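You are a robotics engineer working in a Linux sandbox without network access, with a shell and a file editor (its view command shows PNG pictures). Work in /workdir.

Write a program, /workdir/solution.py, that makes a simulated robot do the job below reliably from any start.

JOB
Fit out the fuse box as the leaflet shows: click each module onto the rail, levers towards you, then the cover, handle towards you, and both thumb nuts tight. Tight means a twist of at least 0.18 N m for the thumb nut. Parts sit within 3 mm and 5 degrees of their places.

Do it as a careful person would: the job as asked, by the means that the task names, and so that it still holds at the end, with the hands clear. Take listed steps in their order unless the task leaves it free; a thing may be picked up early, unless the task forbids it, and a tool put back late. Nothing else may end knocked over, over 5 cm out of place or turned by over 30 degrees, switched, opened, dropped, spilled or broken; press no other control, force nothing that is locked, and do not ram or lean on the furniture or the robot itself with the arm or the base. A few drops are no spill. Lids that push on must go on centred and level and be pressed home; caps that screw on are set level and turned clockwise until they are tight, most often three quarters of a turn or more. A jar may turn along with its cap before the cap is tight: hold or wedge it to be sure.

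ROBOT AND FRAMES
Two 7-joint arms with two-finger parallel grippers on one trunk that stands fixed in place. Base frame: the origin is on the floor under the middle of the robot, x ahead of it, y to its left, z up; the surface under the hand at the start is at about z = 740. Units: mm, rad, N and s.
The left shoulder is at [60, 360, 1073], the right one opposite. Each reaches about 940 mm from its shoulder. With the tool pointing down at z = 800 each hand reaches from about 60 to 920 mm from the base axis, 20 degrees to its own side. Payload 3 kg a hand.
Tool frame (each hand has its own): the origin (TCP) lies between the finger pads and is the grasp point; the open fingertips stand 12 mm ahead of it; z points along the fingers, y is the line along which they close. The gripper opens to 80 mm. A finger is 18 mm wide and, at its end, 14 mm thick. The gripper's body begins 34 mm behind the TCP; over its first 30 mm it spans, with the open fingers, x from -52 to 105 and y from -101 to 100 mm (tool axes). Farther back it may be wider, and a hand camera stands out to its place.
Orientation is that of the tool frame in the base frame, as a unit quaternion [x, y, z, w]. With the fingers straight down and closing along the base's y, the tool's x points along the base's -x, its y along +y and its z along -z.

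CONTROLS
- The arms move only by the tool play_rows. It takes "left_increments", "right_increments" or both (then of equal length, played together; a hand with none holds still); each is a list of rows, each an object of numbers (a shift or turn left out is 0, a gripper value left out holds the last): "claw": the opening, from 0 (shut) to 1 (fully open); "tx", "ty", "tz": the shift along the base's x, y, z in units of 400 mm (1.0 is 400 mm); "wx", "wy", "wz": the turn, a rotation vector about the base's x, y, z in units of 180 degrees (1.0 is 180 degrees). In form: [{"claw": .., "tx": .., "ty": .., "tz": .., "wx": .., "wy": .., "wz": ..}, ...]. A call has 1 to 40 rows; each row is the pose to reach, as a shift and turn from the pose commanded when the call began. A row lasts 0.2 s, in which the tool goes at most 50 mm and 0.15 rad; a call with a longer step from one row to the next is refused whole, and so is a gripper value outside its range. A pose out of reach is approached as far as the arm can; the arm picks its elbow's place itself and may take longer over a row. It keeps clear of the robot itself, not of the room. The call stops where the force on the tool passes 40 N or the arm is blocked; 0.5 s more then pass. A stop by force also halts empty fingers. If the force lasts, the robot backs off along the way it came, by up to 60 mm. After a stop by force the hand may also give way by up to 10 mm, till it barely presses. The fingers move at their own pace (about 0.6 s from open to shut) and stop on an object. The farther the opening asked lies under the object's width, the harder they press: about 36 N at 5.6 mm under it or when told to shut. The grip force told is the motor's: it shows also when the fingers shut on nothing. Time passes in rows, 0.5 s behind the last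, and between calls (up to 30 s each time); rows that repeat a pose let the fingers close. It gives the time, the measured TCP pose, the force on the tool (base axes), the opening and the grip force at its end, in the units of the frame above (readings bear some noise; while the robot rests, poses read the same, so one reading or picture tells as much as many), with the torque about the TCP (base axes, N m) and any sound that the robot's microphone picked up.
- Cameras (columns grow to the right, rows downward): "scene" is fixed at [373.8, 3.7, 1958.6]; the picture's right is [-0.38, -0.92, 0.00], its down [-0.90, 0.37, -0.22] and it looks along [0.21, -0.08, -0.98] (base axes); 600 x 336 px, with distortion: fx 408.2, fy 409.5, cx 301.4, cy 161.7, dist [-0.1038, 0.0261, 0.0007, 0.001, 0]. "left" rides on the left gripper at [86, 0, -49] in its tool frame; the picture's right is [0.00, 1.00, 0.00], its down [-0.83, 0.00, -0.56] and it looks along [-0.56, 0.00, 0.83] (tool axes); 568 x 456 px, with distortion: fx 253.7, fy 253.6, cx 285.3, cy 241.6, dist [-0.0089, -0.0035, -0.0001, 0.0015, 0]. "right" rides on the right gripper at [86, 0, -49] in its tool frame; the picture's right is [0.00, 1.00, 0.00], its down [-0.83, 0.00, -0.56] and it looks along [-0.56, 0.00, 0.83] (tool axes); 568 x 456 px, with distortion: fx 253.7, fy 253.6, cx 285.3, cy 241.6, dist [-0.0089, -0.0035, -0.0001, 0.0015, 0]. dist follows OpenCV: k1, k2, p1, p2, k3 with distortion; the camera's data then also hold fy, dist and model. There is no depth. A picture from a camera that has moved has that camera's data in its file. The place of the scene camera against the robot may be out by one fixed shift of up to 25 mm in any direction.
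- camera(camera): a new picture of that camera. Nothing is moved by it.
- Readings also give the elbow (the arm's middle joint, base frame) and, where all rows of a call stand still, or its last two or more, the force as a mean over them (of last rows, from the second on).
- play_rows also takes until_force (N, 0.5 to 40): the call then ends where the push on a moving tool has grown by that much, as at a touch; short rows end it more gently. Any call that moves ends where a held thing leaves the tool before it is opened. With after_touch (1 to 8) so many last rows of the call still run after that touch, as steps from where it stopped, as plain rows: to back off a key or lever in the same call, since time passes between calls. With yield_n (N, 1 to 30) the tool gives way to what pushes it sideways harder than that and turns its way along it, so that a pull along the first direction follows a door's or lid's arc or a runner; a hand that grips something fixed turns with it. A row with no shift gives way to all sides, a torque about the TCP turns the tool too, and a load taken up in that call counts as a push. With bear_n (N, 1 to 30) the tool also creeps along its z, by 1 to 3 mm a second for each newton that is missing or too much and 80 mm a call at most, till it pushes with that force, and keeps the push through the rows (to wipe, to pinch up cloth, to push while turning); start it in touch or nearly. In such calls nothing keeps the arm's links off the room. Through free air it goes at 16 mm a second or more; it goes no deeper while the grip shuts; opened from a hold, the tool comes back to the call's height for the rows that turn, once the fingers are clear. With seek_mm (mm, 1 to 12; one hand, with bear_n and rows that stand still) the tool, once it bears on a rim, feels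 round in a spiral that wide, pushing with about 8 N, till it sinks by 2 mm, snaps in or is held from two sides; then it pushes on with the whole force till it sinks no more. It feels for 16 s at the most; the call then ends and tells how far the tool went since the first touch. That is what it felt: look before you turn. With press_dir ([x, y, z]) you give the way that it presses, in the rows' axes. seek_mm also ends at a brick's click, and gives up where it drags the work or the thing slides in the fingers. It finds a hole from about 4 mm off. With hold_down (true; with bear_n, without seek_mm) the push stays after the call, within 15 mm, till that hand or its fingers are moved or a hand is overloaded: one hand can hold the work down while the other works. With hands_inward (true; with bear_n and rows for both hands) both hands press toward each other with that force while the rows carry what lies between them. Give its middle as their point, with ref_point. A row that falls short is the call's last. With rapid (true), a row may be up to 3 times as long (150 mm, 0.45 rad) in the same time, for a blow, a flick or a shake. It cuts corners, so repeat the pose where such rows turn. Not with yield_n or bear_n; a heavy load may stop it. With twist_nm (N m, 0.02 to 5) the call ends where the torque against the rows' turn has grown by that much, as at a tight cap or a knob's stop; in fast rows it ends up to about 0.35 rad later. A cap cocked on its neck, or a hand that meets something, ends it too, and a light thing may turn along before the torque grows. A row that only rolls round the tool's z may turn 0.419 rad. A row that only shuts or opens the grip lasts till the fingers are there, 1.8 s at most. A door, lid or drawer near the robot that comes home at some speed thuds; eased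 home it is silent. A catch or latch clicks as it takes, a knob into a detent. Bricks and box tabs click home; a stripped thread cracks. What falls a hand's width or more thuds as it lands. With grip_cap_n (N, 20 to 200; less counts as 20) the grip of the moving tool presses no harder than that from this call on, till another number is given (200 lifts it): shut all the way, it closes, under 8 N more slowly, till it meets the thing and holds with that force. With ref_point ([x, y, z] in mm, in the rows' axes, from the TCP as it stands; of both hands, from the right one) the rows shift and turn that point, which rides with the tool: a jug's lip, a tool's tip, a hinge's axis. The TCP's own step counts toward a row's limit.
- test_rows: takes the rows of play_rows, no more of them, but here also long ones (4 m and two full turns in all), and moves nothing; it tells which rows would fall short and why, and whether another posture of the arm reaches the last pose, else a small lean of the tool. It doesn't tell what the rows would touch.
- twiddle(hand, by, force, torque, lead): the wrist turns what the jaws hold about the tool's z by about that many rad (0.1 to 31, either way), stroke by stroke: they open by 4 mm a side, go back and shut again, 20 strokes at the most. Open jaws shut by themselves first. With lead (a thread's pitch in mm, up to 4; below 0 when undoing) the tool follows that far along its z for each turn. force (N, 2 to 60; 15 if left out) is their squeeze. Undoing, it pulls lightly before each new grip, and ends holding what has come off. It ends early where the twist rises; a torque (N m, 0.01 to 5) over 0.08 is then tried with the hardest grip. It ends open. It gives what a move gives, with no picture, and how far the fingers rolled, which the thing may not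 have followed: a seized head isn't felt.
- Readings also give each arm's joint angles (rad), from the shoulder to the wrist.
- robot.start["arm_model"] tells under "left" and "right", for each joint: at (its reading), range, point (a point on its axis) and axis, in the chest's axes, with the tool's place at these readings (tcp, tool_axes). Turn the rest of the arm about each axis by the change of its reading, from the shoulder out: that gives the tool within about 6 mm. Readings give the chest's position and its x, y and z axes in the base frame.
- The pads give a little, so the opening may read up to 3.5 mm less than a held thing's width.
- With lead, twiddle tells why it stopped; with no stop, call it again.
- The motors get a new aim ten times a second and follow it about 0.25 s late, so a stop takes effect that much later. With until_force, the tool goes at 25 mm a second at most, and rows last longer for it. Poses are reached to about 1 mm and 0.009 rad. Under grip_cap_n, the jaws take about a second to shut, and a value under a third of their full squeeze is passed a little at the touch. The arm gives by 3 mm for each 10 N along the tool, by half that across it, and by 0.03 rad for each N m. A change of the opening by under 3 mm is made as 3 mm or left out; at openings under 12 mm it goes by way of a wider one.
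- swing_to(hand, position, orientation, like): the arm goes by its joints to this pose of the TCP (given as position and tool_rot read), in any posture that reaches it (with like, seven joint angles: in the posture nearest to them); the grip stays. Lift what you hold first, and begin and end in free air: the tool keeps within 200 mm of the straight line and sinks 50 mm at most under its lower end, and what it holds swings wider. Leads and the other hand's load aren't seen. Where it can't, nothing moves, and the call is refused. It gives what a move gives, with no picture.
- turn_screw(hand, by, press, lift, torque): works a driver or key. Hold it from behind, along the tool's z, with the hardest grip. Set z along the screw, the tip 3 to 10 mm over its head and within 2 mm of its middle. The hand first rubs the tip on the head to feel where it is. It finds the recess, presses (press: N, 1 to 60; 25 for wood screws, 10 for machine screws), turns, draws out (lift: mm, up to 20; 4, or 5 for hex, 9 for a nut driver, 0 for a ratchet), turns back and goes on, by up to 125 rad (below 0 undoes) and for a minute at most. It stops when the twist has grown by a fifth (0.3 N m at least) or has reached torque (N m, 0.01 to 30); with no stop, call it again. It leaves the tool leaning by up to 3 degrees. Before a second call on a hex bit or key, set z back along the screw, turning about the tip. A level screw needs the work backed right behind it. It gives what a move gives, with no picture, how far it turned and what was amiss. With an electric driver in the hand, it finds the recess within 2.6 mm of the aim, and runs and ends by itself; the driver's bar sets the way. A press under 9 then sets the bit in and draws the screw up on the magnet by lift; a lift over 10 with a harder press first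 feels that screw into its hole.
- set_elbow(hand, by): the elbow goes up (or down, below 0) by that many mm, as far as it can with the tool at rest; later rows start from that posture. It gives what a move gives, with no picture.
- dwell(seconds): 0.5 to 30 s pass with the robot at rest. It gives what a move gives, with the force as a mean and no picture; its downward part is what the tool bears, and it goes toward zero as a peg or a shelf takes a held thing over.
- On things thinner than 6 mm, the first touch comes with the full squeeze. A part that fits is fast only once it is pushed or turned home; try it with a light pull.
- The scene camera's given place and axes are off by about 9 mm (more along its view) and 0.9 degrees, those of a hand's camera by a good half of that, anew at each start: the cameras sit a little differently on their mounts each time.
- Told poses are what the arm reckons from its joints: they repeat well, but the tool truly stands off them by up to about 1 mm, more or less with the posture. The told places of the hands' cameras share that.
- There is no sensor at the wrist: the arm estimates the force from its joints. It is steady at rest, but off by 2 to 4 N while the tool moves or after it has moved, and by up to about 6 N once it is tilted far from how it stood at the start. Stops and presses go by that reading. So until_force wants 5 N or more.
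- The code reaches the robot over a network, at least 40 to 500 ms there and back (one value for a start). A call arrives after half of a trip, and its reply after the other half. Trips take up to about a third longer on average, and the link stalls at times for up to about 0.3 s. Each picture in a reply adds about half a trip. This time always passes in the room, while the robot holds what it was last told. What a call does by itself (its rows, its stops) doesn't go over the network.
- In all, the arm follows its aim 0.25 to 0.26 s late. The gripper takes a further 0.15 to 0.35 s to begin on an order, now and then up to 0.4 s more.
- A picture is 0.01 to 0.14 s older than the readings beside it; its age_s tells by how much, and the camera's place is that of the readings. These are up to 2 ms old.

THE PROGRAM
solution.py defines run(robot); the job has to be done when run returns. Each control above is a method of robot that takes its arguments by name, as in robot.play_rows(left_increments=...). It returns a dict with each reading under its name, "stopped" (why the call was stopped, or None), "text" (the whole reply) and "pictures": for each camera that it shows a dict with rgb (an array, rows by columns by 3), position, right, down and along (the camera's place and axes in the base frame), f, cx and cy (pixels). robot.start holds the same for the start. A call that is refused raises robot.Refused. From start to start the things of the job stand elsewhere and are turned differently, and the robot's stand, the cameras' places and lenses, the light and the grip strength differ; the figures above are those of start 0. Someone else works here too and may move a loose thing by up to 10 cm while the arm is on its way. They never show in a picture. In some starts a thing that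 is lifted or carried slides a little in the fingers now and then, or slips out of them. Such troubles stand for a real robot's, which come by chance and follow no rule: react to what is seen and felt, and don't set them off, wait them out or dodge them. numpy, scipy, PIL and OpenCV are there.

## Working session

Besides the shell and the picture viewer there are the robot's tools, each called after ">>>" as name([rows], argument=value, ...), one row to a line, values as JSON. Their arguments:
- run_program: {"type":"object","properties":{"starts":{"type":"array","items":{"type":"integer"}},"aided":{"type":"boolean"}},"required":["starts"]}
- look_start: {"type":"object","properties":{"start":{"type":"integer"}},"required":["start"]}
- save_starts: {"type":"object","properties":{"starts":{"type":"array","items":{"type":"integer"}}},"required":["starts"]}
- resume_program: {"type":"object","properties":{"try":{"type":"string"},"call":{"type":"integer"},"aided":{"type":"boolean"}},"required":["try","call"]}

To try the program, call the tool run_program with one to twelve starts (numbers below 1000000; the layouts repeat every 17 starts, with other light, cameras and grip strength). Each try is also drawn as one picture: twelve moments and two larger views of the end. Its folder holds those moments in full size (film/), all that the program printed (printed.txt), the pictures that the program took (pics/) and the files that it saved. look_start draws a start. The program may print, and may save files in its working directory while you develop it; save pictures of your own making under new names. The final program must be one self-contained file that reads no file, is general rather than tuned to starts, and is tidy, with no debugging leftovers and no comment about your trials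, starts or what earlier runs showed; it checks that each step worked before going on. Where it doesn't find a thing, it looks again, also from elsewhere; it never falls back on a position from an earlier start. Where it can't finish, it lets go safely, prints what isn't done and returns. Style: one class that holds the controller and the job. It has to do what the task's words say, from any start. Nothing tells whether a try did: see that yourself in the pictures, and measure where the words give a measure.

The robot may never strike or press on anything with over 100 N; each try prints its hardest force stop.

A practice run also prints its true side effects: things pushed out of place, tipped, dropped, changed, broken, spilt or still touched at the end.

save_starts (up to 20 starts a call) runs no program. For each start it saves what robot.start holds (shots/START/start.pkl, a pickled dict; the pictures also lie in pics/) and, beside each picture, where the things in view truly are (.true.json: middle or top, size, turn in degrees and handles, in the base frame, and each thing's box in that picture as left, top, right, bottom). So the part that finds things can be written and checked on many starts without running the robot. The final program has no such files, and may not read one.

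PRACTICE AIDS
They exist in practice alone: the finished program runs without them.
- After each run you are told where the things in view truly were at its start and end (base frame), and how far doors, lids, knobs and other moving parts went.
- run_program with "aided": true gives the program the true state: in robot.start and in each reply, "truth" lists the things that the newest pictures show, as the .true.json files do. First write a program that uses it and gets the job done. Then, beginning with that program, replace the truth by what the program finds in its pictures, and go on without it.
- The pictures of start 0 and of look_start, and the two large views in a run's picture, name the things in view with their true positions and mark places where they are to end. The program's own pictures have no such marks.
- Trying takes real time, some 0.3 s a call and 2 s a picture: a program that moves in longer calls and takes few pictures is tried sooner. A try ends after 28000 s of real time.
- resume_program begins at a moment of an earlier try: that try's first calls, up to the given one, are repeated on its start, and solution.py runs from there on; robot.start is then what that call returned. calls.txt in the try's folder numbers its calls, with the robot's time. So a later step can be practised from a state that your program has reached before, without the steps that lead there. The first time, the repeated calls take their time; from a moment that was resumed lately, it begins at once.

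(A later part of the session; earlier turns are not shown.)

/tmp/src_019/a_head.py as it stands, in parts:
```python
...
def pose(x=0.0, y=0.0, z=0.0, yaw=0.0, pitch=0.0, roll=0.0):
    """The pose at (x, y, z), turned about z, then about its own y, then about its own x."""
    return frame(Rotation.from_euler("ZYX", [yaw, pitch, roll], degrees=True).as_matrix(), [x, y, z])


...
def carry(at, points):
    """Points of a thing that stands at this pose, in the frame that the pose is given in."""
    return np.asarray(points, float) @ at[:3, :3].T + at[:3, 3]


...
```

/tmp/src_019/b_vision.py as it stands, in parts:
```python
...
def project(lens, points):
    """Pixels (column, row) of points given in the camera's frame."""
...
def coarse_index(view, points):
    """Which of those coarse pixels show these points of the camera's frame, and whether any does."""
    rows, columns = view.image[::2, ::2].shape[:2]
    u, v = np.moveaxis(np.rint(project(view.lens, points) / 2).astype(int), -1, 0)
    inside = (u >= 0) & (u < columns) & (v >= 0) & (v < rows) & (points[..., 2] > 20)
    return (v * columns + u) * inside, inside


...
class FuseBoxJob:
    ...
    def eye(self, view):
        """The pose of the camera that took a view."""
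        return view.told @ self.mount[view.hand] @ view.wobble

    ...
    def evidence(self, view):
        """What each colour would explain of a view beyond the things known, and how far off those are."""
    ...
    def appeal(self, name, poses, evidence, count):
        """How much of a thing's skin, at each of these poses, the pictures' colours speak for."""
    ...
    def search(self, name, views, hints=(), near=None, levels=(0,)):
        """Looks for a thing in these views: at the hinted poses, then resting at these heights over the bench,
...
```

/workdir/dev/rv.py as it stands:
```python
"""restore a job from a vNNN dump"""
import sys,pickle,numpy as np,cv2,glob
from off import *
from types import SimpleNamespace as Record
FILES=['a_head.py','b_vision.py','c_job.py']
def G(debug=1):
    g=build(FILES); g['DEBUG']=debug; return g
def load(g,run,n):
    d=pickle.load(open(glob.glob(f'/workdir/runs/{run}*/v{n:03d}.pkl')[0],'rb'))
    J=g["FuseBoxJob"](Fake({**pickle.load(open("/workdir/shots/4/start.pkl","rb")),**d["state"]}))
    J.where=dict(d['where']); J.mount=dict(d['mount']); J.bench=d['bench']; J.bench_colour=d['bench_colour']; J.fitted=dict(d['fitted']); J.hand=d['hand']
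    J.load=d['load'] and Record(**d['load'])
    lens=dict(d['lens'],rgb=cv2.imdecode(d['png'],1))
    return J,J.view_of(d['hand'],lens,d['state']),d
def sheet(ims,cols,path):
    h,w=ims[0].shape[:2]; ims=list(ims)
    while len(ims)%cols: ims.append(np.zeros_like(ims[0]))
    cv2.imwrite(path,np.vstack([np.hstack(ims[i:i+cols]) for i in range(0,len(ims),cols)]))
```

>>> run_program(starts=[128,119,121,122])

```text
start 128: the program ran to its end; ended at 1414 s after 582 calls; force stops 2, the hardest at 40 N; side effects: none; picture: runs/020_start128/film.png
truly, at the start (base frame, mm): fuse box case middle [781.0, -205.0, 779.0], turned -90.0 degrees; fuse box cover middle [855.0, -626.0, 755.0], turned -120.0 degrees; red isolator middle [824.0, 50.0, 784.0], turned -91.0 degrees; grey trip switch middle [858.0, 332.0, 758.0], turned -96.0 degrees; black breaker middle [709.0, 127.0, 784.0], turned -91.0 degrees; purple breaker middle [825.0, 103.0, 784.0], turned -91.0 degrees; blue breaker middle [708.0, 43.0, 784.0], turned -91.0 degrees; orange breaker middle [710.0, 211.0, 784.0], turned -91.0 degrees; yellow breaker middle [825.0, 147.0, 784.0], turned -91.0 degrees; green breaker middle [710.0, 169.0, 784.0], turned -91.0 degrees; blank module middle [587.0, 90.0, 749.0], turned 136.0 degrees; thumb nut middle [673.0, -480.0, 748.0], turned -155.0 degrees; thumb nut middle [707.0, -536.0, 748.0], turned -29.0 degrees; breaker holder middle [767.0, 126.0, 752.0], turned -91.0 degrees
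truly, at the end (base frame, mm): fuse box case middle [781.0, -205.0, 779.0], turned -90.0 degrees; fuse box cover middle [781.0, -206.0, 814.0], turned -90.0 degrees; red isolator middle [780.0, -124.0, 797.0], turned -90.0 degrees; grey trip switch middle [781.0, -160.0, 797.0], turned -90.0 degrees; black breaker middle [781.0, -187.0, 797.0], turned -90.0 degrees; purple breaker middle [781.0, -205.0, 797.0], turned -90.0 degrees; blue breaker middle [781.0, -223.0, 797.0], turned -90.0 degrees; orange breaker middle [781.0, -241.0, 797.0], turned -90.0 degrees; yellow breaker middle [781.0, -259.0, 797.0], turned -90.0 degrees; green breaker middle [781.0, -277.0, 797.0], turned -90.0 degrees; blank module middle [781.0, -295.0, 793.0], turned 90.0 degrees; thumb nut middle [781.0, -65.0, 817.0], turned -109.0 degrees; thumb nut middle [781.0, -345.0, 817.0], turned 123.0 degrees
  > r [ 780.6 -345.9  846.9] miss [ 0.5  0.7 -0.   0.3 -0.1 -0.2] F [-1.5 -0.1 -1.7] w 24.6 
  [v098] right [ 781.1 -345.2  846.9] t 1192.0 cpu 111
    grip second nut 0.91 [26, 28, 27, 27, 15, -11, 18, -7, -7, -12, -13, -13] [-0.93  0.13 -0.08  0.02 -0.74  0.  ]
    case 0.76 145 [ 781.4  -206.12  740.16] -0.22
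      > r [ 780.4 -345.6  826.9] miss [-0.  -0.4  3.6 -0.2  0.   0.2] F [-2.2 -0.6 -1.4] w 24.6 {'until_force': 8} stopped in row 11 (right hand): the force on the tool changed by as much as was asked; the commanded pose now lies on the row's line, as far along as the tool g
      > r [ 780.4 -345.6  826.9] miss [-0.  -0.4  3.5 -0.1 -0.1 -0.3] F [-5.5 -1.   5.3] w 24.6 {'until_force': 8}
      > r [ 780.4 -346.   830.4] miss [ 0.   0.1  0.  -0.   0.  -0.2] F [-5.  -0.5  5.9] w 24.6 {'bear_n': 6}
    nut depth 6.49
      > r [ 780.3 -345.8  829.7] miss [0. 0. 0. 0. 0. 0.] F [-0.8  0.4  0.1] w 38.6 twiddle fingers rolled: 6.999 strokes: 3
      > r [ 780.5 -346.1  825.8] miss [0. 0. 0. 0. 0. 0.] F [-1.6 -0.7 -2.5] w 37.8 twiddle fingers rolled: 6.999 strokes: 4
      > r [ 780.1 -346.2  826.4] miss [0. 0. 0. 0. 0. 0.] F [-1.7  0.4 -0.6] w 37.8 twiddle fingers rolled: 6.999 strokes: 4
      > r [ 780.4 -346.3  826.2] miss [0. 0. 0. 0. 0. 0.] F [-1.3 -0.7 -0.3] w 37.8 twiddle fingers rolled: 6.999 strokes: 4
      > r [ 780.4 -346.6  827. ] miss [0. 0. 0. 0. 0. 0.] F [-1.8 -0.5 -1.4] w 37.8 twiddle fingers rolled: 6.999 strokes: 3
      > r [ 780.3 -346.1  826.9] miss [0. 0. 0. 0. 0. 0.] F [-1.2  0.5 -0.9] w 36.7 twiddle fingers rolled: 3.054 strokes: 3 stopped: the twist at the wrist rose to the torque asked for
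      > r [ 780.3 -348.   826.5] miss [0. 0. 0. 0. 0. 0.] F [-2.2 -0.9  0.6] w 37.8 twiddle fingers rolled: 0.017 strokes: 2 stopped: the twist at the wrist rose to the torque asked for
      > r [ 780.3 -348.   826.5] miss [0. 0. 0. 0. 0. 0.] F [-2.2 -0.8  0.5] w 40.6 
      > r [ 780.1 -350.   879.5] miss [ 0.5 -0.  -0.3 -0.1  0.1  0. ] F [-1.9 -1.3 -1.5] w 40.6 
  [v099] right [ 780.6 -350.   879.2] t 1408.0 cpu 113
    case 0.82 111 [ 780.96 -206.81  740.15] -0.12
    seated second nut 0.95 [-0.15  0.6   0.09 -0.09 -0.03 -0.  ]
      > r [ 780.6 -350.   920. ] miss [-0.2  0.1  0.5  0.1 -0.1 -0. ] F [-2.2  0.1 -0.6] w 79.6 
      > r [ 400. -560. 1050.] miss [-0.3 -0.5  0.4  0.  -0.1  0. ] F [-2.7 -0.9 -0.1] w 79.6 swing [-0.53 -0.45 -0.    2.58  0.    1.   -0.53] got [-0.52 -0.45 -0.01  2.58 -0.01  1.   -0.53] 
The fuse box is fitted out.

start 119: the program ran to its end; ended at 1331 s after 597 calls; force stops 5, the hardest at 42 N; side effects: none; picture: runs/020_start119/film.png
truly, at the start (base frame, mm): fuse box case middle [675.0, -170.0, 779.0], turned -90.0 degrees; fuse box cover middle [715.0, -539.0, 755.0], turned -92.0 degrees; red isolator middle [733.0, 70.0, 784.0], turned -90.0 degrees; grey trip switch middle [853.0, 278.0, 758.0], turned 43.0 degrees; black breaker middle [617.0, 145.0, 784.0], turned -90.0 degrees; purple breaker middle [733.0, 123.0, 784.0], turned -90.0 degrees; blue breaker middle [617.0, 61.0, 784.0], turned -90.0 degrees; orange breaker middle [617.0, 229.0, 784.0], turned -90.0 degrees; yellow breaker middle [733.0, 167.0, 784.0], turned -90.0 degrees; green breaker middle [617.0, 187.0, 784.0], turned -90.0 degrees; blank module middle [518.0, 325.0, 749.0], turned 143.0 degrees; thumb nut middle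 [487.0, -443.0, 748.0], turned 175.0 degrees; thumb nut middle [511.0, -328.0, 748.0], turned 69.0 degrees; breaker holder middle [675.0, 145.0, 752.0], turned -90.0 degrees
truly, at the end (base frame, mm): fuse box case middle [674.0, -170.0, 779.0], turned -90.0 degrees; fuse box cover middle [675.0, -171.0, 814.0], turned -90.0 degrees; red isolator middle [674.0, -90.0, 797.0], turned -90.0 degrees; grey trip switch middle [674.0, -125.0, 797.0], turned -90.0 degrees; black breaker middle [674.0, -152.0, 797.0], turned -90.0 degrees; purple breaker middle [675.0, -170.0, 797.0], turned -90.0 degrees; blue breaker middle [674.0, -188.0, 797.0], turned -90.0 degrees; orange breaker middle [674.0, -206.0, 797.0], turned -90.0 degrees; yellow breaker middle [675.0, -224.0, 797.0], turned -90.0 degrees; green breaker middle [675.0, -242.0, 797.0], turned -90.0 degrees; blank module middle [675.0, -260.0, 793.0], turned 90.0 degrees; thumb nut middle [674.0, -310.0, 817.0], turned -168.0 degrees; thumb nut middle [674.0, -30.0, 817.0], turned 51.0 degrees
: 8} stopped in row 9 (right hand): the force on the tool changed by as much as was asked; the commanded pose now lies on the row's line, as far along as the tool go
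      > r [ 675.8 -311.   827.6] miss [-0.2  0.1  4.4 -0.  -0.1  0.2] F [-0.8 -0.7  1.4] w 23.5 {'until_force': 8} stopped in row 4 (right hand): the force on the tool changed by as much as was asked; the commanded pose now lies on the row's line, as far along as the tool go
      > r [ 675.8 -311.   827.6] miss [ 0.2  0.2  4.7  0.  -0.   0.1] F [-0.7 -0.9  0.8] w 23.5 {'until_force': 8} stopped in row 3 (right hand): the force on the tool changed by as much as was asked; the commanded pose now lies on the row's line, as far along as the tool go
      > r [ 676.  -310.8  832.3] miss [0.1 0.  0.  0.  0.1 0.1] F [-5.5  0.7  5.6] w 23.5 {'bear_n': 6}
    nut depth 7.66
      > r [ 673.8 -309.6  829.5] miss [0. 0. 0. 0. 0. 0.] F [ 0.8 -3.9 -0.4] w 37.7 twiddle fingers rolled: 6.999 strokes: 3
      > r [ 674.5 -310.5  825.6] miss [0. 0. 0. 0. 0. 0.] F [-0.9 -0.6  1.8] w 37.7 twiddle fingers rolled: 6.999 strokes: 3
      > r [ 675.1 -310.5  825.3] miss [0. 0. 0. 0. 0. 0.] F [ 1.4 -0.8  1.2] w 37.7 twiddle fingers rolled: 6.999 strokes: 4
      > r [ 674.6 -310.2  825.8] miss [0. 0. 0. 0. 0. 0.] F [0.7 0.1 0. ] w 37.7 twiddle fingers rolled: 6.999 strokes: 4
      > r [ 674.4 -309.8  825.9] miss [0. 0. 0. 0. 0. 0.] F [ 0.8 -1.8  2.1] w 37.7 twiddle fingers rolled: 6.999 strokes: 4
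      > r [ 673.9 -310.1  826.1] miss [0. 0. 0. 0. 0. 0.] F [ 1.  -1.9  0. ] w 37.1 twiddle fingers rolled: 5.655 strokes: 4 stopped: the twist at the wrist rose to the torque asked for
      > r [ 674.2 -310.1  827. ] miss [0. 0. 0. 0. 0. 0.] F [ 1.3 -1.7  0.7] w 38.1 twiddle fingers rolled: 1.117 strokes: 3 stopped: the twist at the wrist rose to the torque asked for
      > r [ 674.2 -310.1  827. ] miss [0. 0. 0. 0. 0. 0.] F [ 1.4 -1.6  0.6] w 41.0 
      > r [ 673.7 -308.8  880. ] miss [ 0.5 -0.2  0.   0.   0.   0. ] F [ 1.8 -1.9 -1.2] w 41.0 
  [v121] right [ 674.2 -309.   880. ] t 1326.2 cpu 129
    case 0.55 166 [ 674.72 -170.09  739.62] 0.16
    seated second nut 0.84 [-0.38 -0.72 -0.07  0.01  0.02 -0.  ]
      > r [ 674.2 -309.   920. ] miss [-0.6 -0.2  0.2  0.   0.   0. ] F [-0.7  0.3 -0.5] w 80.1 
      > r [ 400. -560. 1050.] miss [-0.1 -0.2 -0.1 -0.1 -0.1 -0. ] F [0.1 1.  1.7] w 80.1 swing [-0.53 -0.45 -0.    2.58 -0.    1.   -0.53] got [-0.52 -0.45 -0.02  2.58 -0.01  1.   -0.52] 
The fuse box is fitted out.

start 121: the program ran to its end; ended at 1457 s after 646 calls; force stops 4, the hardest at 43 N; side effects: none; picture: runs/020_start121/film.png
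truly, at the start (base frame, mm): fuse box case middle [675.0, -99.0, 779.0], turned -90.0 degrees; fuse box cover middle [745.0, -536.0, 755.0], turned -134.0 degrees; red isolator middle [450.0, 121.0, 758.0], turned 155.0 degrees; grey trip switch middle [927.0, 268.0, 758.0], turned 162.0 degrees; black breaker middle [625.0, 232.0, 784.0], turned -71.0 degrees; purple breaker middle [742.0, 248.0, 784.0], turned -71.0 degrees; blue breaker middle [652.0, 152.0, 784.0], turned -71.0 degrees; orange breaker middle [598.0, 312.0, 784.0], turned -71.0 degrees; yellow breaker middle [728.0, 290.0, 784.0], turned -71.0 degrees; green breaker middle [612.0, 272.0, 784.0], turned -71.0 degrees; blank module middle [638.0, 192.0, 781.0], turned -71.0 degrees; thumb nut middle [452.0, -264.0, 748.0], turned 7.0 degrees; thumb nut middle [586.0, -335.0, 748.0], turned -114.0 degrees; breaker holder middle [680.0, 251.0, 752.0], turned -71.0 degrees
truly, at the end (base frame, mm): fuse box case middle [675.0, -99.0, 779.0], turned -90.0 degrees; fuse box cover middle [675.0, -99.0, 814.0], turned -90.0 degrees; red isolator middle [675.0, -18.0, 797.0], turned -90.0 degrees; grey trip switch middle [675.0, -54.0, 797.0], turned -90.0 degrees; black breaker middle [675.0, -81.0, 797.0], turned -90.0 degrees; purple breaker middle [675.0, -99.0, 797.0], turned -90.0 degrees; blue breaker middle [675.0, -117.0, 797.0], turned -90.0 degrees; orange breaker middle [675.0, -135.0, 797.0], turned -90.0 degrees; yellow breaker middle [675.0, -153.0, 797.0], turned -90.0 degrees; green breaker middle [675.0, -171.0, 797.0], turned -90.0 degrees; blank module middle [675.0, -189.0, 793.0], turned -90.0 degrees; thumb nut middle [675.0, -239.0, 817.0], turned 109.0 degrees; thumb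 nut middle [675.0, 41.0, 817.0], turned -39.0 degrees
 grip second nut 0.91 [24, 25, 25, 21, 25, -4, 3, -5, -17, -11, -12, -12] [-1.29  0.06  0.72  0.   -0.66  0.  ]
    case 0.79 328 [674.72 -99.4  740.4 ] 0.03
      > r [ 675.7 -240.   827.7] miss [-0.7  0.5  2.9 -0.1 -0.1 -0.4] F [-0.7  0.5 -0.2] w 25.0 {'until_force': 8} stopped in row 10 (right hand): the force on the tool changed by as much as was asked; the commanded pose now lies on the row's line, as far along as the tool g
      > r [ 675.7 -240.   827.7] miss [-0.7  0.5  2.9 -0.1 -0.1  0.1] F [-1.7  1.5 -0.1] w 25.0 {'until_force': 8} stopped in row 2 (right hand): the force on the tool changed by as much as was asked; the commanded pose now lies on the row's line, as far along as the tool go
      > r [ 675.  -239.5  830.6] miss [0. 0. 0. 0. 0. 0.] F [-6.7  2.   6.3] w 25.0 {'bear_n': 6}
    nut depth 5.91
      > r [ 674.9 -239.4  828.9] miss [0. 0. 0. 0. 0. 0.] F [-2.2  0.5 -0.2] w 39.4 twiddle fingers rolled: 6.999 strokes: 3
      > r [ 674.8 -239.4  827.6] miss [0. 0. 0. 0. 0. 0.] F [-1.7  1.1 -1.6] w 40.0 twiddle fingers rolled: 6.999 strokes: 3
      > r [ 675.2 -239.2  826.1] miss [0. 0. 0. 0. 0. 0.] F [-2.4  2.4 -0.8] w 38.7 twiddle fingers rolled: 6.999 strokes: 4
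      > r [ 674.3 -239.   825.9] miss [0. 0. 0. 0. 0. 0.] F [-1.6  2.  -0.7] w 37.8 twiddle fingers rolled: 6.999 strokes: 4
      > r [ 674.9 -239.3  826.4] miss [0. 0. 0. 0. 0. 0.] F [-2.5  1.4 -2.2] w 37.8 twiddle fingers rolled: 6.999 strokes: 4
      > r [ 674.4 -238.7  826.7] miss [0. 0. 0. 0. 0. 0.] F [-1.5  1.3 -0.5] w 37.1 twiddle fingers rolled: 3.595 strokes: 3 stopped: the twist at the wrist rose to the torque asked for
      > r [ 675.2 -238.7  827.1] miss [0. 0. 0. 0. 0. 0.] F [-1.7  0.3  0.3] w 37.8 twiddle fingers rolled: 1.588 strokes: 3 stopped: the twist at the wrist rose to the torque asked for
      > r [ 675.2 -238.7  827.1] miss [ 0.  -0.1  0.1  0.   0.   0. ] F [-1.8  0.3  0.3] w 41.0 
      > r [ 675.1 -237.6  880.2] miss [-0.6 -0.5  0.3  0.  -0.1  0. ] F [-0.8  1.7 -1. ] w 41.0 
  [v131] right [ 674.5 -238.1  880.5] t 1451.8 cpu 146
    case 0.9 320 [675.03 -99.17 740.52] 0.06
    seated second nut 0.94 [-0.1   0.07  0.06  0.07 -0.1  -0.  ]
      > r [ 674.5 -238.1  920. ] miss [-0.1  0.6  0.  -0.   0.1 -0. ] F [-0.7  1.2 -0.9] w 80.0 
      > r [ 400. -560. 1050.] miss [-0.6 -0.4  0.1 -0.  -0.1  0.2] F [-2.5  1.7 -0.5] w 80.0 swing [-0.53 -0.45 -0.    2.58  0.    1.   -0.53] got [-0.51 -0.45 -0.02  2.58 -0.01  1.   -0.53] 
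The fuse box is fitted out.

start 122: the program ran to its end; ended at 1537 s after 743 calls; force stops 0; side effects: none; picture: runs/020_start122/film.png
truly, at the start (base frame, mm): fuse box case middle [745.0, -99.0, 779.0], turned -90.0 degrees; fuse box cover middle [808.0, -471.0, 755.0], turned -91.0 degrees; red isolator middle [798.0, 146.0, 784.0], turned -88.0 degrees; grey trip switch middle [569.0, 389.0, 758.0], turned 94.0 degrees; black breaker middle [680.0, 217.0, 784.0], turned -88.0 degrees; purple breaker middle [797.0, 199.0, 784.0], turned -88.0 degrees; blue breaker middle [683.0, 133.0, 784.0], turned -88.0 degrees; orange breaker middle [678.0, 301.0, 784.0], turned -88.0 degrees; yellow breaker middle [795.0, 243.0, 784.0], turned -88.0 degrees; green breaker middle [679.0, 259.0, 784.0], turned -88.0 degrees; blank module middle [503.0, 19.0, 749.0], turned 106.0 degrees; thumb nut middle [524.0, -338.0, 748.0], turned 1.0 degrees; thumb nut middle [593.0, -372.0, 748.0], turned -45.0 degrees; breaker holder middle [738.0, 219.0, 752.0], turned -88.0 degrees
truly, at the end (base frame, mm): fuse box case middle [745.0, -99.0, 779.0], turned -90.0 degrees; fuse box cover middle [745.0, -101.0, 814.0], turned -90.0 degrees; red isolator middle [744.0, -18.0, 797.0], turned -90.0 degrees; grey trip switch middle [745.0, -54.0, 797.0], turned -90.0 degrees; black breaker middle [745.0, -81.0, 797.0], turned -90.0 degrees; purple breaker middle [745.0, -99.0, 797.0], turned -90.0 degrees; blue breaker middle [745.0, -117.0, 797.0], turned -90.0 degrees; orange breaker middle [745.0, -135.0, 797.0], turned -90.0 degrees; yellow breaker middle [745.0, -153.0, 797.0], turned -90.0 degrees; green breaker middle [745.0, -171.0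, 797.0], turned -90.0 degrees; blank module middle [745.0, -189.0, 793.0], turned 90.0 degrees; thumb nut middle [674.0, -334.0, 752.0], turned 148.0 degrees; thumb nut middle [744.0, 41.0, 817.0], turned -105.0 degrees
1.7 -0.2  0.5] w 79.8 swing [-0.3  -0.14  0.    2.47 -0.06  0.98 -0.26] got [-0.29 -0.14 -0.01  2.47 -0.07  0.98 -0.26] 
  [v187] right [ 463.2 -491.9  974.5] t 1488.7 cpu 272
      > r [ 710.6 -535.6  965.4] miss [ 0.7 -0.  -0.3  0.1  0.3 -0.2] F [-0.2  0.8  2.2] w 79.8 swing [-0.26  0.53  0.    1.57 -0.02  1.12 -0.25] got [-0.26  0.54  0.    1.57 -0.02  1.13 -0.24] 
  [v188] right [ 711.3 -535.6  965.1] t 1491.3 cpu 272
      > r [ 694.1 -227.8  963.3] miss [ 0.1 -0.2  0.5 -0.1  0.   0. ] F [0.  0.9 0.7] w 79.8 swing [ 0.2   0.45 -0.    1.71  0.02  1.07  0.19] got [0.19 0.45 0.01 1.71 0.01 1.07 0.19] 
  [v189] right [ 694.2 -228.   963.8] t 1494.0 cpu 272
      > r [574.1 -89.9 978.3] miss [-0.4 -0.1 -0.3  0.2 -0.1 -0.2] F [1.8 0.  4.6] w 79.8 swing [ 0.63  0.19 -0.19  2.1   0.28  0.83  1.66] got [ 0.62  0.18 -0.18  2.1   0.28  0.83  1.66] 
  [v190] right [573.7 -90.  978. ] t 1497.9 cpu 272
      > r [ 428.3 -149.9  954.3] miss [-0.3  0.6  0.3  0.   0.1  0.1] F [ 0.3 -0.4  2.4] w 79.8 swing [ 0.48 -0.07  0.    2.44  0.14  1.01  0.39] got [ 0.58 -0.07 -0.11  2.44  0.13  1.    0.39] 
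  [v191] right [ 428.  -149.3  954.6] t 1500.7 cpu 272
      > r [ 591.2 -175.5  975.7] miss [ 0.2  0.3 -0.4  0.1  0.3  0.1] F [0.2 0.4 0.5] w 79.8 swing [ 0.38  0.19 -0.    2.08 -0.2   0.95 -1.07] got [ 0.38  0.19 -0.01  2.07 -0.19  0.96 -1.08] 
  [v192] right [ 591.4 -175.2  975.3] t 1503.8 cpu 272
      > r [ 573.2 -495.2  941.6] miss [ 0.6  0.7  0.1 -0.   0.2  0.1] F [-0.3  0.8 -0.3] w 79.8 swing [-0.26  0.13 -0.    2.27  0.    0.74 -1.83] got [-0.22  0.13 -0.03  2.27  0.    0.75 -1.83] 
  [v193] right [ 573.8 -494.5  941.7] t 1506.7 cpu 272
    found assembly 0.86 0.82 [744.8 -99.  739.7] [0. 0. 1.] 0 of 1
    found leaflet 0.75 0.17 [945.4 -77.2 740. ] [-0.5   0.    0.87] 0 of 1
    found holder 0.59 0.82 [736.8 219.3 739.8] [ 0. -0.  1.] 2 of 1
    found assembly 0.86 0.82 [744.8 -99.  739.7] [0. 0. 1.] 0 of 1
    found leaflet 0.81 0.17 [945.6 -77.  740. ] [-0.5  -0.    0.87] 0 of 1
    found holder 0.59 0.82 [736.8 219.3 739.8] [ 0. -0.  1.] 2 of 1
    found assembly 0.86 0.82 [744.8 -99.  739.7] [0. 0. 1.] 0 of 1
    found leaflet 0.81 0.17 [945.6 -77.  740. ] [-0.5  -0.    0.87] 0 of 1
    found holder 0.59 0.82 [736.8 219.3 739.8] [ 0. -0.  1.] 2 of 1
      > r [ 400. -560. 1050.] miss [-0.2  0.   0.6 -0.2 -0.1  0.1] F [ 1.8  0.6 -0.8] w 79.8 swing [-0.53 -0.45 -0.    2.58  0.    1.   -0.53] got [-0.53 -0.45  0.    2.58  0.    1.   -0.53] 
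Not fitted: second nut.
```

```bash
cd /workdir; for s in 128 119 121 122; do echo "=== $s"; grep "Setback\|^==" runs/020_start$s/printed.txt | cut -c1-120 | tr '\n' ';'; echo; grep "twiddle" runs/020_start$s/printed.txt | sed -e 's/.* w //' -e 's/twiddle fingers rolled://' -e 's/stopped: the twist at the wrist rose to the torque asked for/TORQUE/' -e 's/strokes: /s/' | tr '\n' '|'; echo; done; n=$(grep -n "== second nut" runs/020_start122/printed.txt | cut -d: -f1); sed -n "$n,\$p" runs/020_start122/printed.txt | grep -v "swing \[" | cut -c1-200 | head -70
```

```text
=== 128
== black 53.2;== purple 170.6;== blue 273.0;== orange 317.7;== yellow 407.6;== green 499.7;== blank 587.0;== grey 668.8;== red 801.6;== cover 897.1;== first nut 932.0;== second nut 1165.0;
37.8  6.999 s3|37.8  6.999 s3|37.8  6.999 s4|37.8  6.999 s4|37.8  6.999 s4|37.4  2.583 s3 TORQUE|37.8  0.017 s2 TORQUE|38.6  6.999 s3|37.8  6.999 s4|37.8  6.999 s4|37.8  6.999 s4|37.8  6.999 s3|36.7  3.054 s3 TORQUE|37.8  0.017 s2 TORQUE|
=== 119
== black 42.5;== purple 113.2;== blue 191.3;== orange 232.2;== yellow 312.2;== green 390.6;== blank 430.2;== grey 546.8;== red 626.1;== cover 667.5;== first nut 824.2;== second nut 1076.7;
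37.7  6.999 s4|37.7  6.999 s3|37.7  6.999 s4|37.7  6.999 s4|37.7  6.999 s4|37.6  3.508 s4 TORQUE|38.6  1.1 s4 TORQUE|37.7  6.999 s3|37.7  6.999 s3|37.7  6.999 s4|37.7  6.999 s4|37.7  6.999 s4|37.1  5.655 s4 TORQUE|38.1  1.117 s3 TORQUE|
=== 121
== black 44.0;== purple 112.5;== blue 154.2;== orange 196.9;== yellow 286.4;== green 390.4;== blank 472.1;== grey 554.7;Setback: the grey has slipped out.;== red 776.8;== cover 850.2;Setback: the cover has slipped out.;== first nut 957.5;== second nut 1206.4;
39.4  6.999 s3|39.4  6.999 s4|40.0  6.999 s4|39.7  6.999 s4|38.7  6.999 s3|37.8  2.985 s3 TORQUE|37.1  1.047 s4 TORQUE|39.4  6.999 s3|40.0  6.999 s3|38.7  6.999 s4|37.8  6.999 s4|37.8  6.999 s4|37.1  3.595 s3 TORQUE|37.8  1.588 s3 TORQUE|
=== 122
== black 43.3;Setback: the black has slipped out.;== purple 226.9;== blue 311.7;== orange 344.9;== yellow 422.9;== green 500.9;== blank 574.6;== grey 643.4;== red 723.9;== cover 766.4;== first nut 801.5;== second nut 1080.0;Setback: the second nut is no longer between the fingers.;
40.1  6.999 s4|38.8  6.999 s3|37.8  6.999 s4|37.8  6.999 s4|37.8  6.999 s4|37.0  4.084 s3 TORQUE|37.4  4.922 s6 TORQUE|0.0  0.873 s1 stopped: the grip shut on nothing|
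== second nut 1080.0
  plan second nut weighed (2, 2) cpu 136
      0 right part [ 524. -337.  740.] [0. 0. 1.] grip [ 0.   0.  14.7] w 25 lean 0 yaw -262 posture [393.  12. -50.] cost 0.16
      8 right part [ 746. -238.  808.] [0. 0. 1.] grip [ 0.   0.  14.7] w 25 lean 0 yaw -59 posture [611.  45. 115.] cost 0.0
      > r [744.6  40.5 920. ] miss [ 0.4  0.   0.4  0.  -0.   0.1] F [-0.8 -0.2 -0.2] w 40.5 
  [v107] right [ 524.3 -337.3  920. ] t 1085.8 cpu 136
    found second nut 0.94 0.35 [ 524.3 -337.7  740.1] [-0. -0.  1.] 8 of 1
      > r [ 524.3 -337.7  799.8] miss [ 0.3 -0.  -0.8 -0.2 -0.  -0.2] F [ 0.4 -0.7  1.5] w 40.5 
  [v108] right [ 524.6 -337.7  799. ] t 1088.0 cpu 136
    found second nut 0.94 0.45 [ 523.9 -337.9  740. ] [-0.  0.  1.] 8 of 1
      > r [ 523.9 -337.9  754.7] miss [-0.2  0.2  0.6 -0.2 -0.  -0.2] F [ 0.  -0.9  0.7] w 40.5 {'until_force': 8}
      > r [ 523.7 -337.7  755.3] miss [0.  0.  0.1 0.  0.  0. ] F [ 0.1 -1.1  0.9] w 25.1 
      > r [ 523.7 -337.7  785.4] miss [-0.4  0.1  0.2  0.   0.   0. ] F [ 0.8 -0.2  1. ] w 25.1 
      > r [ 523.3 -337.6  920. ] miss [-0.1 -0.3 -0.4  0.1  0.1 -0. ] F [-0.9  0.8 -1.2] w 25.1 
  plan second nut weighed (2, 2) cpu 137
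      0 right part [ 523. -338.  904.] [-0.  0.  1.] grip [ 0.   0.2 15.4] w 25 lean 0 yaw -262 posture [380.  36. -50.] cost 0.0
      8 right part [ 746. -238.  808.] [0. 0. 1.] grip [ 0.   0.2 15.4] w 25 lean 0 yaw -59 posture [611.  45. 114.] cost 0.0
      > r [ 746.6 -238.6  868.6] miss [ 0.   0.2  0.3  0.1 -0.3 -0.1] F [-0.3  0.3  1.8] w 25.1 
      > r [ 746.6 -238.6  845.6] miss [ 0.2  0.1  0.3 -0.   0.1 -0.1] F [-0.2  2.1  3.7] w 25.1 
  [v109] right [ 746.8 -238.5  845.9] t 1102.6 cpu 137
    grip second nut 0.91 [23, 25, 25, 24, 11, 22, -3, -8, -14, -16, -11, -9] [-1.39  0.23  0.69  0.03 -0.24  0.  ]
    case 0.62 168 [745.21 -98.65 739.82] 0.81
      > r [ 746.4 -237.8  827.4] miss [ 0.1 -0.7  5.8 -0.   0.2 -0. ] F [-0.9  0.2  2.7] w 25.1 {'until_force': 8} stopped in row 10 (right hand): the force on the tool changed by as much as was asked
      > r [ 746.4 -237.8  827.4] miss [-0.3 -0.5  5.6 -0.   0.2 -0. ] F [-1.9 -0.9  3.8] w 25.1 {'until_force': 8} stopped in row 3 (right hand): the force on the tool changed by as much as was asked;
      > r [ 746.1 -238.3  833. ] miss [ 0.4 -0.3  0.1 -0.1 -0.1 -0. ] F [-2.3 -0.6  3.9] w 25.1 {'bear_n': 6}
    nut depth 8.73
      > r [ 746.2 -238.8  831.2] miss [0. 0. 0. 0. 0. 0.] F [ 0.  -1.2  0.9] w 0.0 twiddle fingers rolled: 0.873 strokes: 1 stopped: the grip shut on nothing
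Setback: the second nut is no longer between the fingers.
      > r [ 746.3 -239.   920. ] miss [0.  0.6 0.5 0.  0.  0. ] F [-0.4  0.8  1. ] w 0.0 
      > r [ 746.3 -238.4  920.5] miss [ 0.   0.2 -0.1  0.   0.   0. ] F [-0.2  1.2  0.9] w 79.8 
  [v110] right [ 480.8 -519.9  999.6] t 1138.3 cpu 138
  [v111] right [ 729.8 -501.1 1000.6] t 1141.6 cpu 138
  [v112] right [ 719.7 -200.9  999.8] t 1144.2 cpu 138
  [v113] right [ 619.8 -140.4  979.5] t 1147.9 cpu 138
  [v114] right [ 479.6 -160.1  999.7] t 1150.7 cpu 138
  [v115] right [ 619.8 -169.6  980. ] t 1153.8 cpu 138
  [v116] right [ 619.9 -480.1  979.8] t 1156.0 cpu 138
  [v117] left [ 479.5  401.5 1000. ] t 1161.2 cpu 138
  [v118] left [ 739.3  380.7 1000.2] t 1164.6 cpu 139
  [v119] left [ 719.9  120.1 1000. ] t 1166.5 cpu 139
  [v120] left [619.8  59.8 980.4] t 1169.4 cpu 139
  [v121] left [ 479.2   80.2 1000.6] t 1172.1 cpu 139
  [v122] left [620.1 100.3 980.9] t 1175.2 cpu 139
  [v123] left [620.4 398.6 979.3] t 1178.0 cpu 139
    found assembly 0.85 0.77 [744.4 -99.7 740. ] [ 0. -0.  1.] 0 of 1
    found leaflet 0.92 0.25 [945.1 -78.2 740. ] [-0.5  -0.    0.87] 0 of 1
    found holder 0.75 0.85 [737.1 219.4 739.7] [ 0. -0.  1.] 2 of 1
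    found assembly 0.85 0.77 [744.4 -99.7 740. ] [ 0. -0.  1.] 0 of 1
    found leaflet 0.92 0.25 [945.1 -78.2 740. ] [-0.5  -0.    0.87] 0 of 1
    found holder 0.75 0.85 [737.1 219.4 739.7] [ 0. -0.  1.] 2 of 1
    found assembly 0.85 0.77 [744.4 -99.7 740. ] [ 0. -0.  1.] 0 of 1
    found leaflet 0.92 0.25 [945.1 -78.2 740. ] [-0.5  -0.    0.87] 0 of 1
    found holder 0.74 0.85 [737.1 219.4 739.7] [ 0. -0.  1.] 2 of 1
  [v124] left [476.5 387.3 991.6] t 1205.8 cpu 163
  [v125] left [730.1 368.5 983.7] t 1208.4 cpu 163
  [v126] left [715.2 105.4 999.5] t 1210.9 cpu 163
  [v127] left [593.3  33.8 979.2] t 1214.5 cpu 163
  [v128] left [455.6  60.7 990. ] t 1217.2 cpu 163
  [v129] left [613.  126.8 971.7] t 1220.4 cpu 163
  [v130] left [619.4 370.9 967.1] t 1222.5 cpu 163
  [v131] right [ 471.7 -509.3  987.3] t 1227.2 cpu 164
  [v132] right [ 703.  -511.9  994. ] t 1229.7 cpu 164
  [v133] right [ 697.2 -185.3  980.6] t 1232.3 cpu 164
  [v134] right [ 601.1 -117.9  958.3] t 1236.0 cpu 164
  [v135] right [ 465.9 -162.3  990.8] t 1238.8 cpu 164
  [v136] right [ 615.9 -150.8  951.8] t 1241.9 cpu 164
  [v137] right [ 597.6 -451.9  959. ] t 1243.9 cpu 164
    found assembly 0.83 0.81 [744.6 -99.4 739.8] [0. 0. 1.] 0 of 1
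    found leaflet 0.89 0.21 [945. -78. 740.] [-0.5  -0.    0.87] 0 of 1
    found holder 0.77 0.86 [737.  219.5 739.7] [ 0. -0.  1.] 2 of 2
```

```bash
cd /workdir/dev; export OMP_NUM_THREADS=1 OPENBLAS_NUM_THREADS=1; cat > n1.py <<'EOF'
from rv import *
g=G(2); globals().update({k:v for k,v in g.items() if not k.startswith('__')})
views=[]
for n in range(110,124):
    J,v,d=load(g,'020_start122',n); views.append(v)
J,_,d=load(g,'020_start122',124)
ims=[]
P=np.array([674,-334,752.])
for v in views:
    s=carry(inv(J.eye(v)),P)
    if coarse_index(v,s)[1]:
        u=project(v.lens,s).astype(int); im=cv2.copyMakeBorder(v.lens['rgb'],40,40,40,40,0)[u[1]:u[1]+80,u[0]:u[0]+80]
        ims.append(cv2.resize(im[...,::-1],None,fx=4,fy=4,interpolation=cv2.INTER_CUBIC))
sheet(ims,4,'/tmp/a.png')
print(J.where.keys())
print(J.search('second nut',views))
EOF
python n1.py
```

```text
dict_keys(['case', 'black', 'purple', 'blue', 'orange', 'yellow', 'green', 'blank', 'grey', 'red', 'cover', 'first nut', 'leaflet'])
      cand second nut 0.13 -0.84 False [ 748.59 -240.5   813.92] [0. 0. 1.] 1
      cand second nut 0.28 0.88 False [682.48 141.58 736.7 ] [-0.  0.  1.] -75
      cand second nut 0.3 0.9 False [673.38 171.03 740.06] [ 0. -0.  1.] -79
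      cand second nut 0.36 0.9 False [674.21 195.76 740.07] [-0. -0.  1.] -81
      cand second nut 0.27 0.9 False [672.8  186.72 740.05] [0. 0. 1.] -120
      cand second nut 0.37 0.91 False [774.61 221.84 740.06] [-0. -0.  1.] -155
      cand second nut 0.36 0.9 False [672.96 195.97 740.07] [-0.  0.  1.] -81
      cand second nut 0.22 0.9 False [665.54 164.8  757.05] [ 0.  0. -1.] -2
      cand second nut 0.37 0.91 False [672.12 197.53 757.05] [ 0. -0. -1.] -169
      cand second nut 0.36 0.91 False [770.13 226.17 757.06] [-0. -0. -1.] 36
      cand second nut 0.22 0.91 False [685.11 143.9  757.03] [-0. -0. -1.] 170
      cand second nut 0.24 0.91 False [673.27 168.39 757.04] [-0.  0. -1.] 80
      cand second nut 0.32 0.91 False [657.71 201.83 757.04] [ 0. -0. -1.] -166
      cand second nut 0.3 0.91 False [782.45 226.68 757.05] [-0.  0. -1.] -135
      cand second nut 0.36 0.88 False [642.37 307.63 757.06] [ 0. -0. -1.] 166
False
```

View /tmp/a.png

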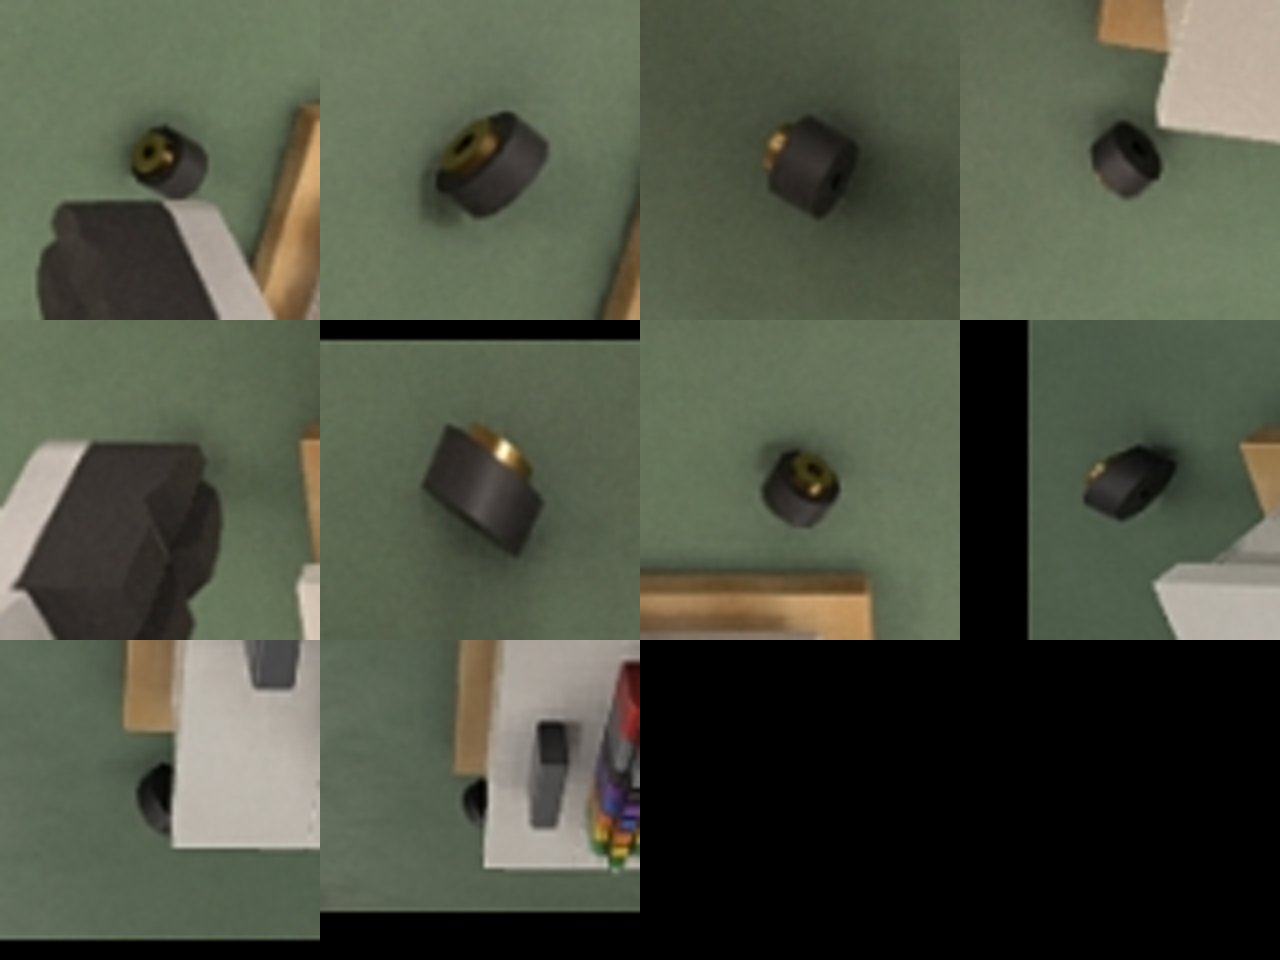

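```bash
cd /workdir/dev; export OMP_NUM_THREADS=1 OPENBLAS_NUM_THREADS=1; cat > n1.py <<'EOF'
from rv import *
g=G(2); globals().update({k:v for k,v in g.items() if not k.startswith('__')})
for first in (110,124,138):
    views=[]
    for n in range(first,first+14):
        J,v,d=load(g,'020_start122',n); views.append(v)
    J,_,d=load(g,'020_start122',123)
    print(J.where.keys())
    print(J.search('second nut',views))
    ev=[J.evidence(v) for v in views]
    for yaw in range(0,360,20):
        at=pose(674,-334,752.6,yaw,roll=90)@pose(z=-8.5)
        print(yaw, J.appeal('second nut',at[None],ev,400).round(2),end=' ')
    print()
EOF
python n1.py
```

```text
dict_keys(['case', 'leaflet', 'holder', 'black', 'purple', 'blue', 'orange', 'yellow', 'green', 'blank', 'grey', 'red', 'cover', 'first nut', 'second nut'])
      cand second nut 0.13 -0.83 False [ 749.85 -237.81  813.77] [0. 0. 1.] 1
      cand second nut 0.58 -0.15 False [ 675.49 -331.49  740.07] [0. 0. 1.] 62
      cand second nut 0.51 0.02 False [830.72 309.78 740.05] [-0. -0.  1.] 172
      cand second nut 0.39 0.02 False [831.41 295.85 740.05] [-0.  0.  1.] -117
      cand second nut 0.6 0.07 False [ 684.9  -329.99  752.59] [ 0.  1. -0.] -82
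      cand second nut 0.92 0.08 False [ 669.18 -340.42  752.47] [-0.  1. -0.] 147
      cand second nut 0.53 0.03 False [ 664.64 -331.48  752.59] [ 0.  1. -0.] 93
      cand second nut 0.82 0.11 False [ 680.39 -323.1   752.49] [ 0.  1. -0.] -33
      cand second nut 0.12 0.0 False [830.83 296.91 757.05] [-0. -0. -1.] -85
      cand second nut 0.28 0.02 False [829.34 299.6  752.6 ] [-0.  1. -0.] 174
      cand second nut 0.38 0.02 False [839.12 314.46 752.6 ] [-0.  1.  0.] -55
      cand second nut 0.45 0.0 False [830.72 300.25 752.6 ] [ 0.  1. -0.] -167
False
0 [-0.15] 20 [-0.17] 40 [-0.14] 60 [-0.1] 80 [-0.02] 100 [0.02] 120 [0.05] 140 [0.08] 160 [0.] 180 [-0.05] 200 [-0.06] 220 [-0.08] 240 [-0.08] 260 [-0.05] 280 [-0.03] 300 [-0.03] 320 [-0.08] 340 [-0.12] 
dict_keys(['case', 'leaflet', 'holder', 'black', 'purple', 'blue', 'orange', 'yellow', 'green', 'blank', 'grey', 'red', 'cover', 'first nut', 'second nut'])
      cand second nut 0.17 -0.71 True [ 750.11 -234.37  807.72] [-0.  0.  1.] 2
      cand second nut 0.61 -0.12 False [ 675.   -332.02  740.07] [0. 0. 1.] 71
      cand second nut 0.6 -0.0 False [ 665.56 -338.95  752.59] [-0.  1. -0.] 121
      cand second nut 0.57 0.04 False [ 682.59 -328.13  752.59] [-0.  1.  0.] -56
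      cand second nut 0.51 0.03 False [ 664.49 -332.75  752.59] [-0.  1. -0.] 93
      cand second nut 0.55 -0.06 False [ 686.32 -334.67  748.27] [-0.  1.  0.] -102
False
0 [-0.14] 20 [-0.15] 40 [-0.14] 60 [-0.06] 80 [0.01] 100 [0.01] 120 [0.06] 140 [0.05] 160 [-0.] 180 [-0.07] 200 [-0.07] 220 [-0.06] 240 [-0.04] 260 [-0.02] 280 [0.02] 300 [0.] 320 [-0.04] 340 [-0.09] 
dict_keys(['case', 'leaflet', 'holder', 'black', 'purple', 'blue', 'orange', 'yellow', 'green', 'blank', 'grey', 'red', 'cover', 'first nut', 'second nut'])
      cand second nut 0.12 -0.79 True [ 751.01 -234.95  809.65] [-0.  0.  1.] 1
      cand second nut 0.49 -0.08 False [ 675.58 -331.5   740.06] [ 0. -0.  1.] 148
      cand second nut 0.23 0.0 False [833.49 201.55 740.05] [ 0. -0.  1.] 44
      cand second nut 0.55 0.09 False [ 665.74 -338.48  752.59] [ 0.  1. -0.] 123
      cand second nut 0.53 -0.0 False [ 685.93 -328.57  749.39] [ 0.  1. -0.] -82
      cand second nut 0.77 0.13 False [ 679.93 -323.05  752.48] [-0.  1. -0.] -32
      cand second nut 0.89 0.14 False [ 669.19 -340.4   752.44] [-0.  1. -0.] 148
False
0 [-0.12] 20 [-0.15] 40 [-0.13] 60 [-0.06] 80 [0.01] 100 [0.01] 120 [0.07] 140 [0.09] 160 [0.02] 180 [-0.01] 200 [-0.04] 220 [-0.09] 240 [-0.06] 260 [-0.04] 280 [-0.03] 300 [-0.03] 320 [-0.05] 340 [-0.08] 
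```

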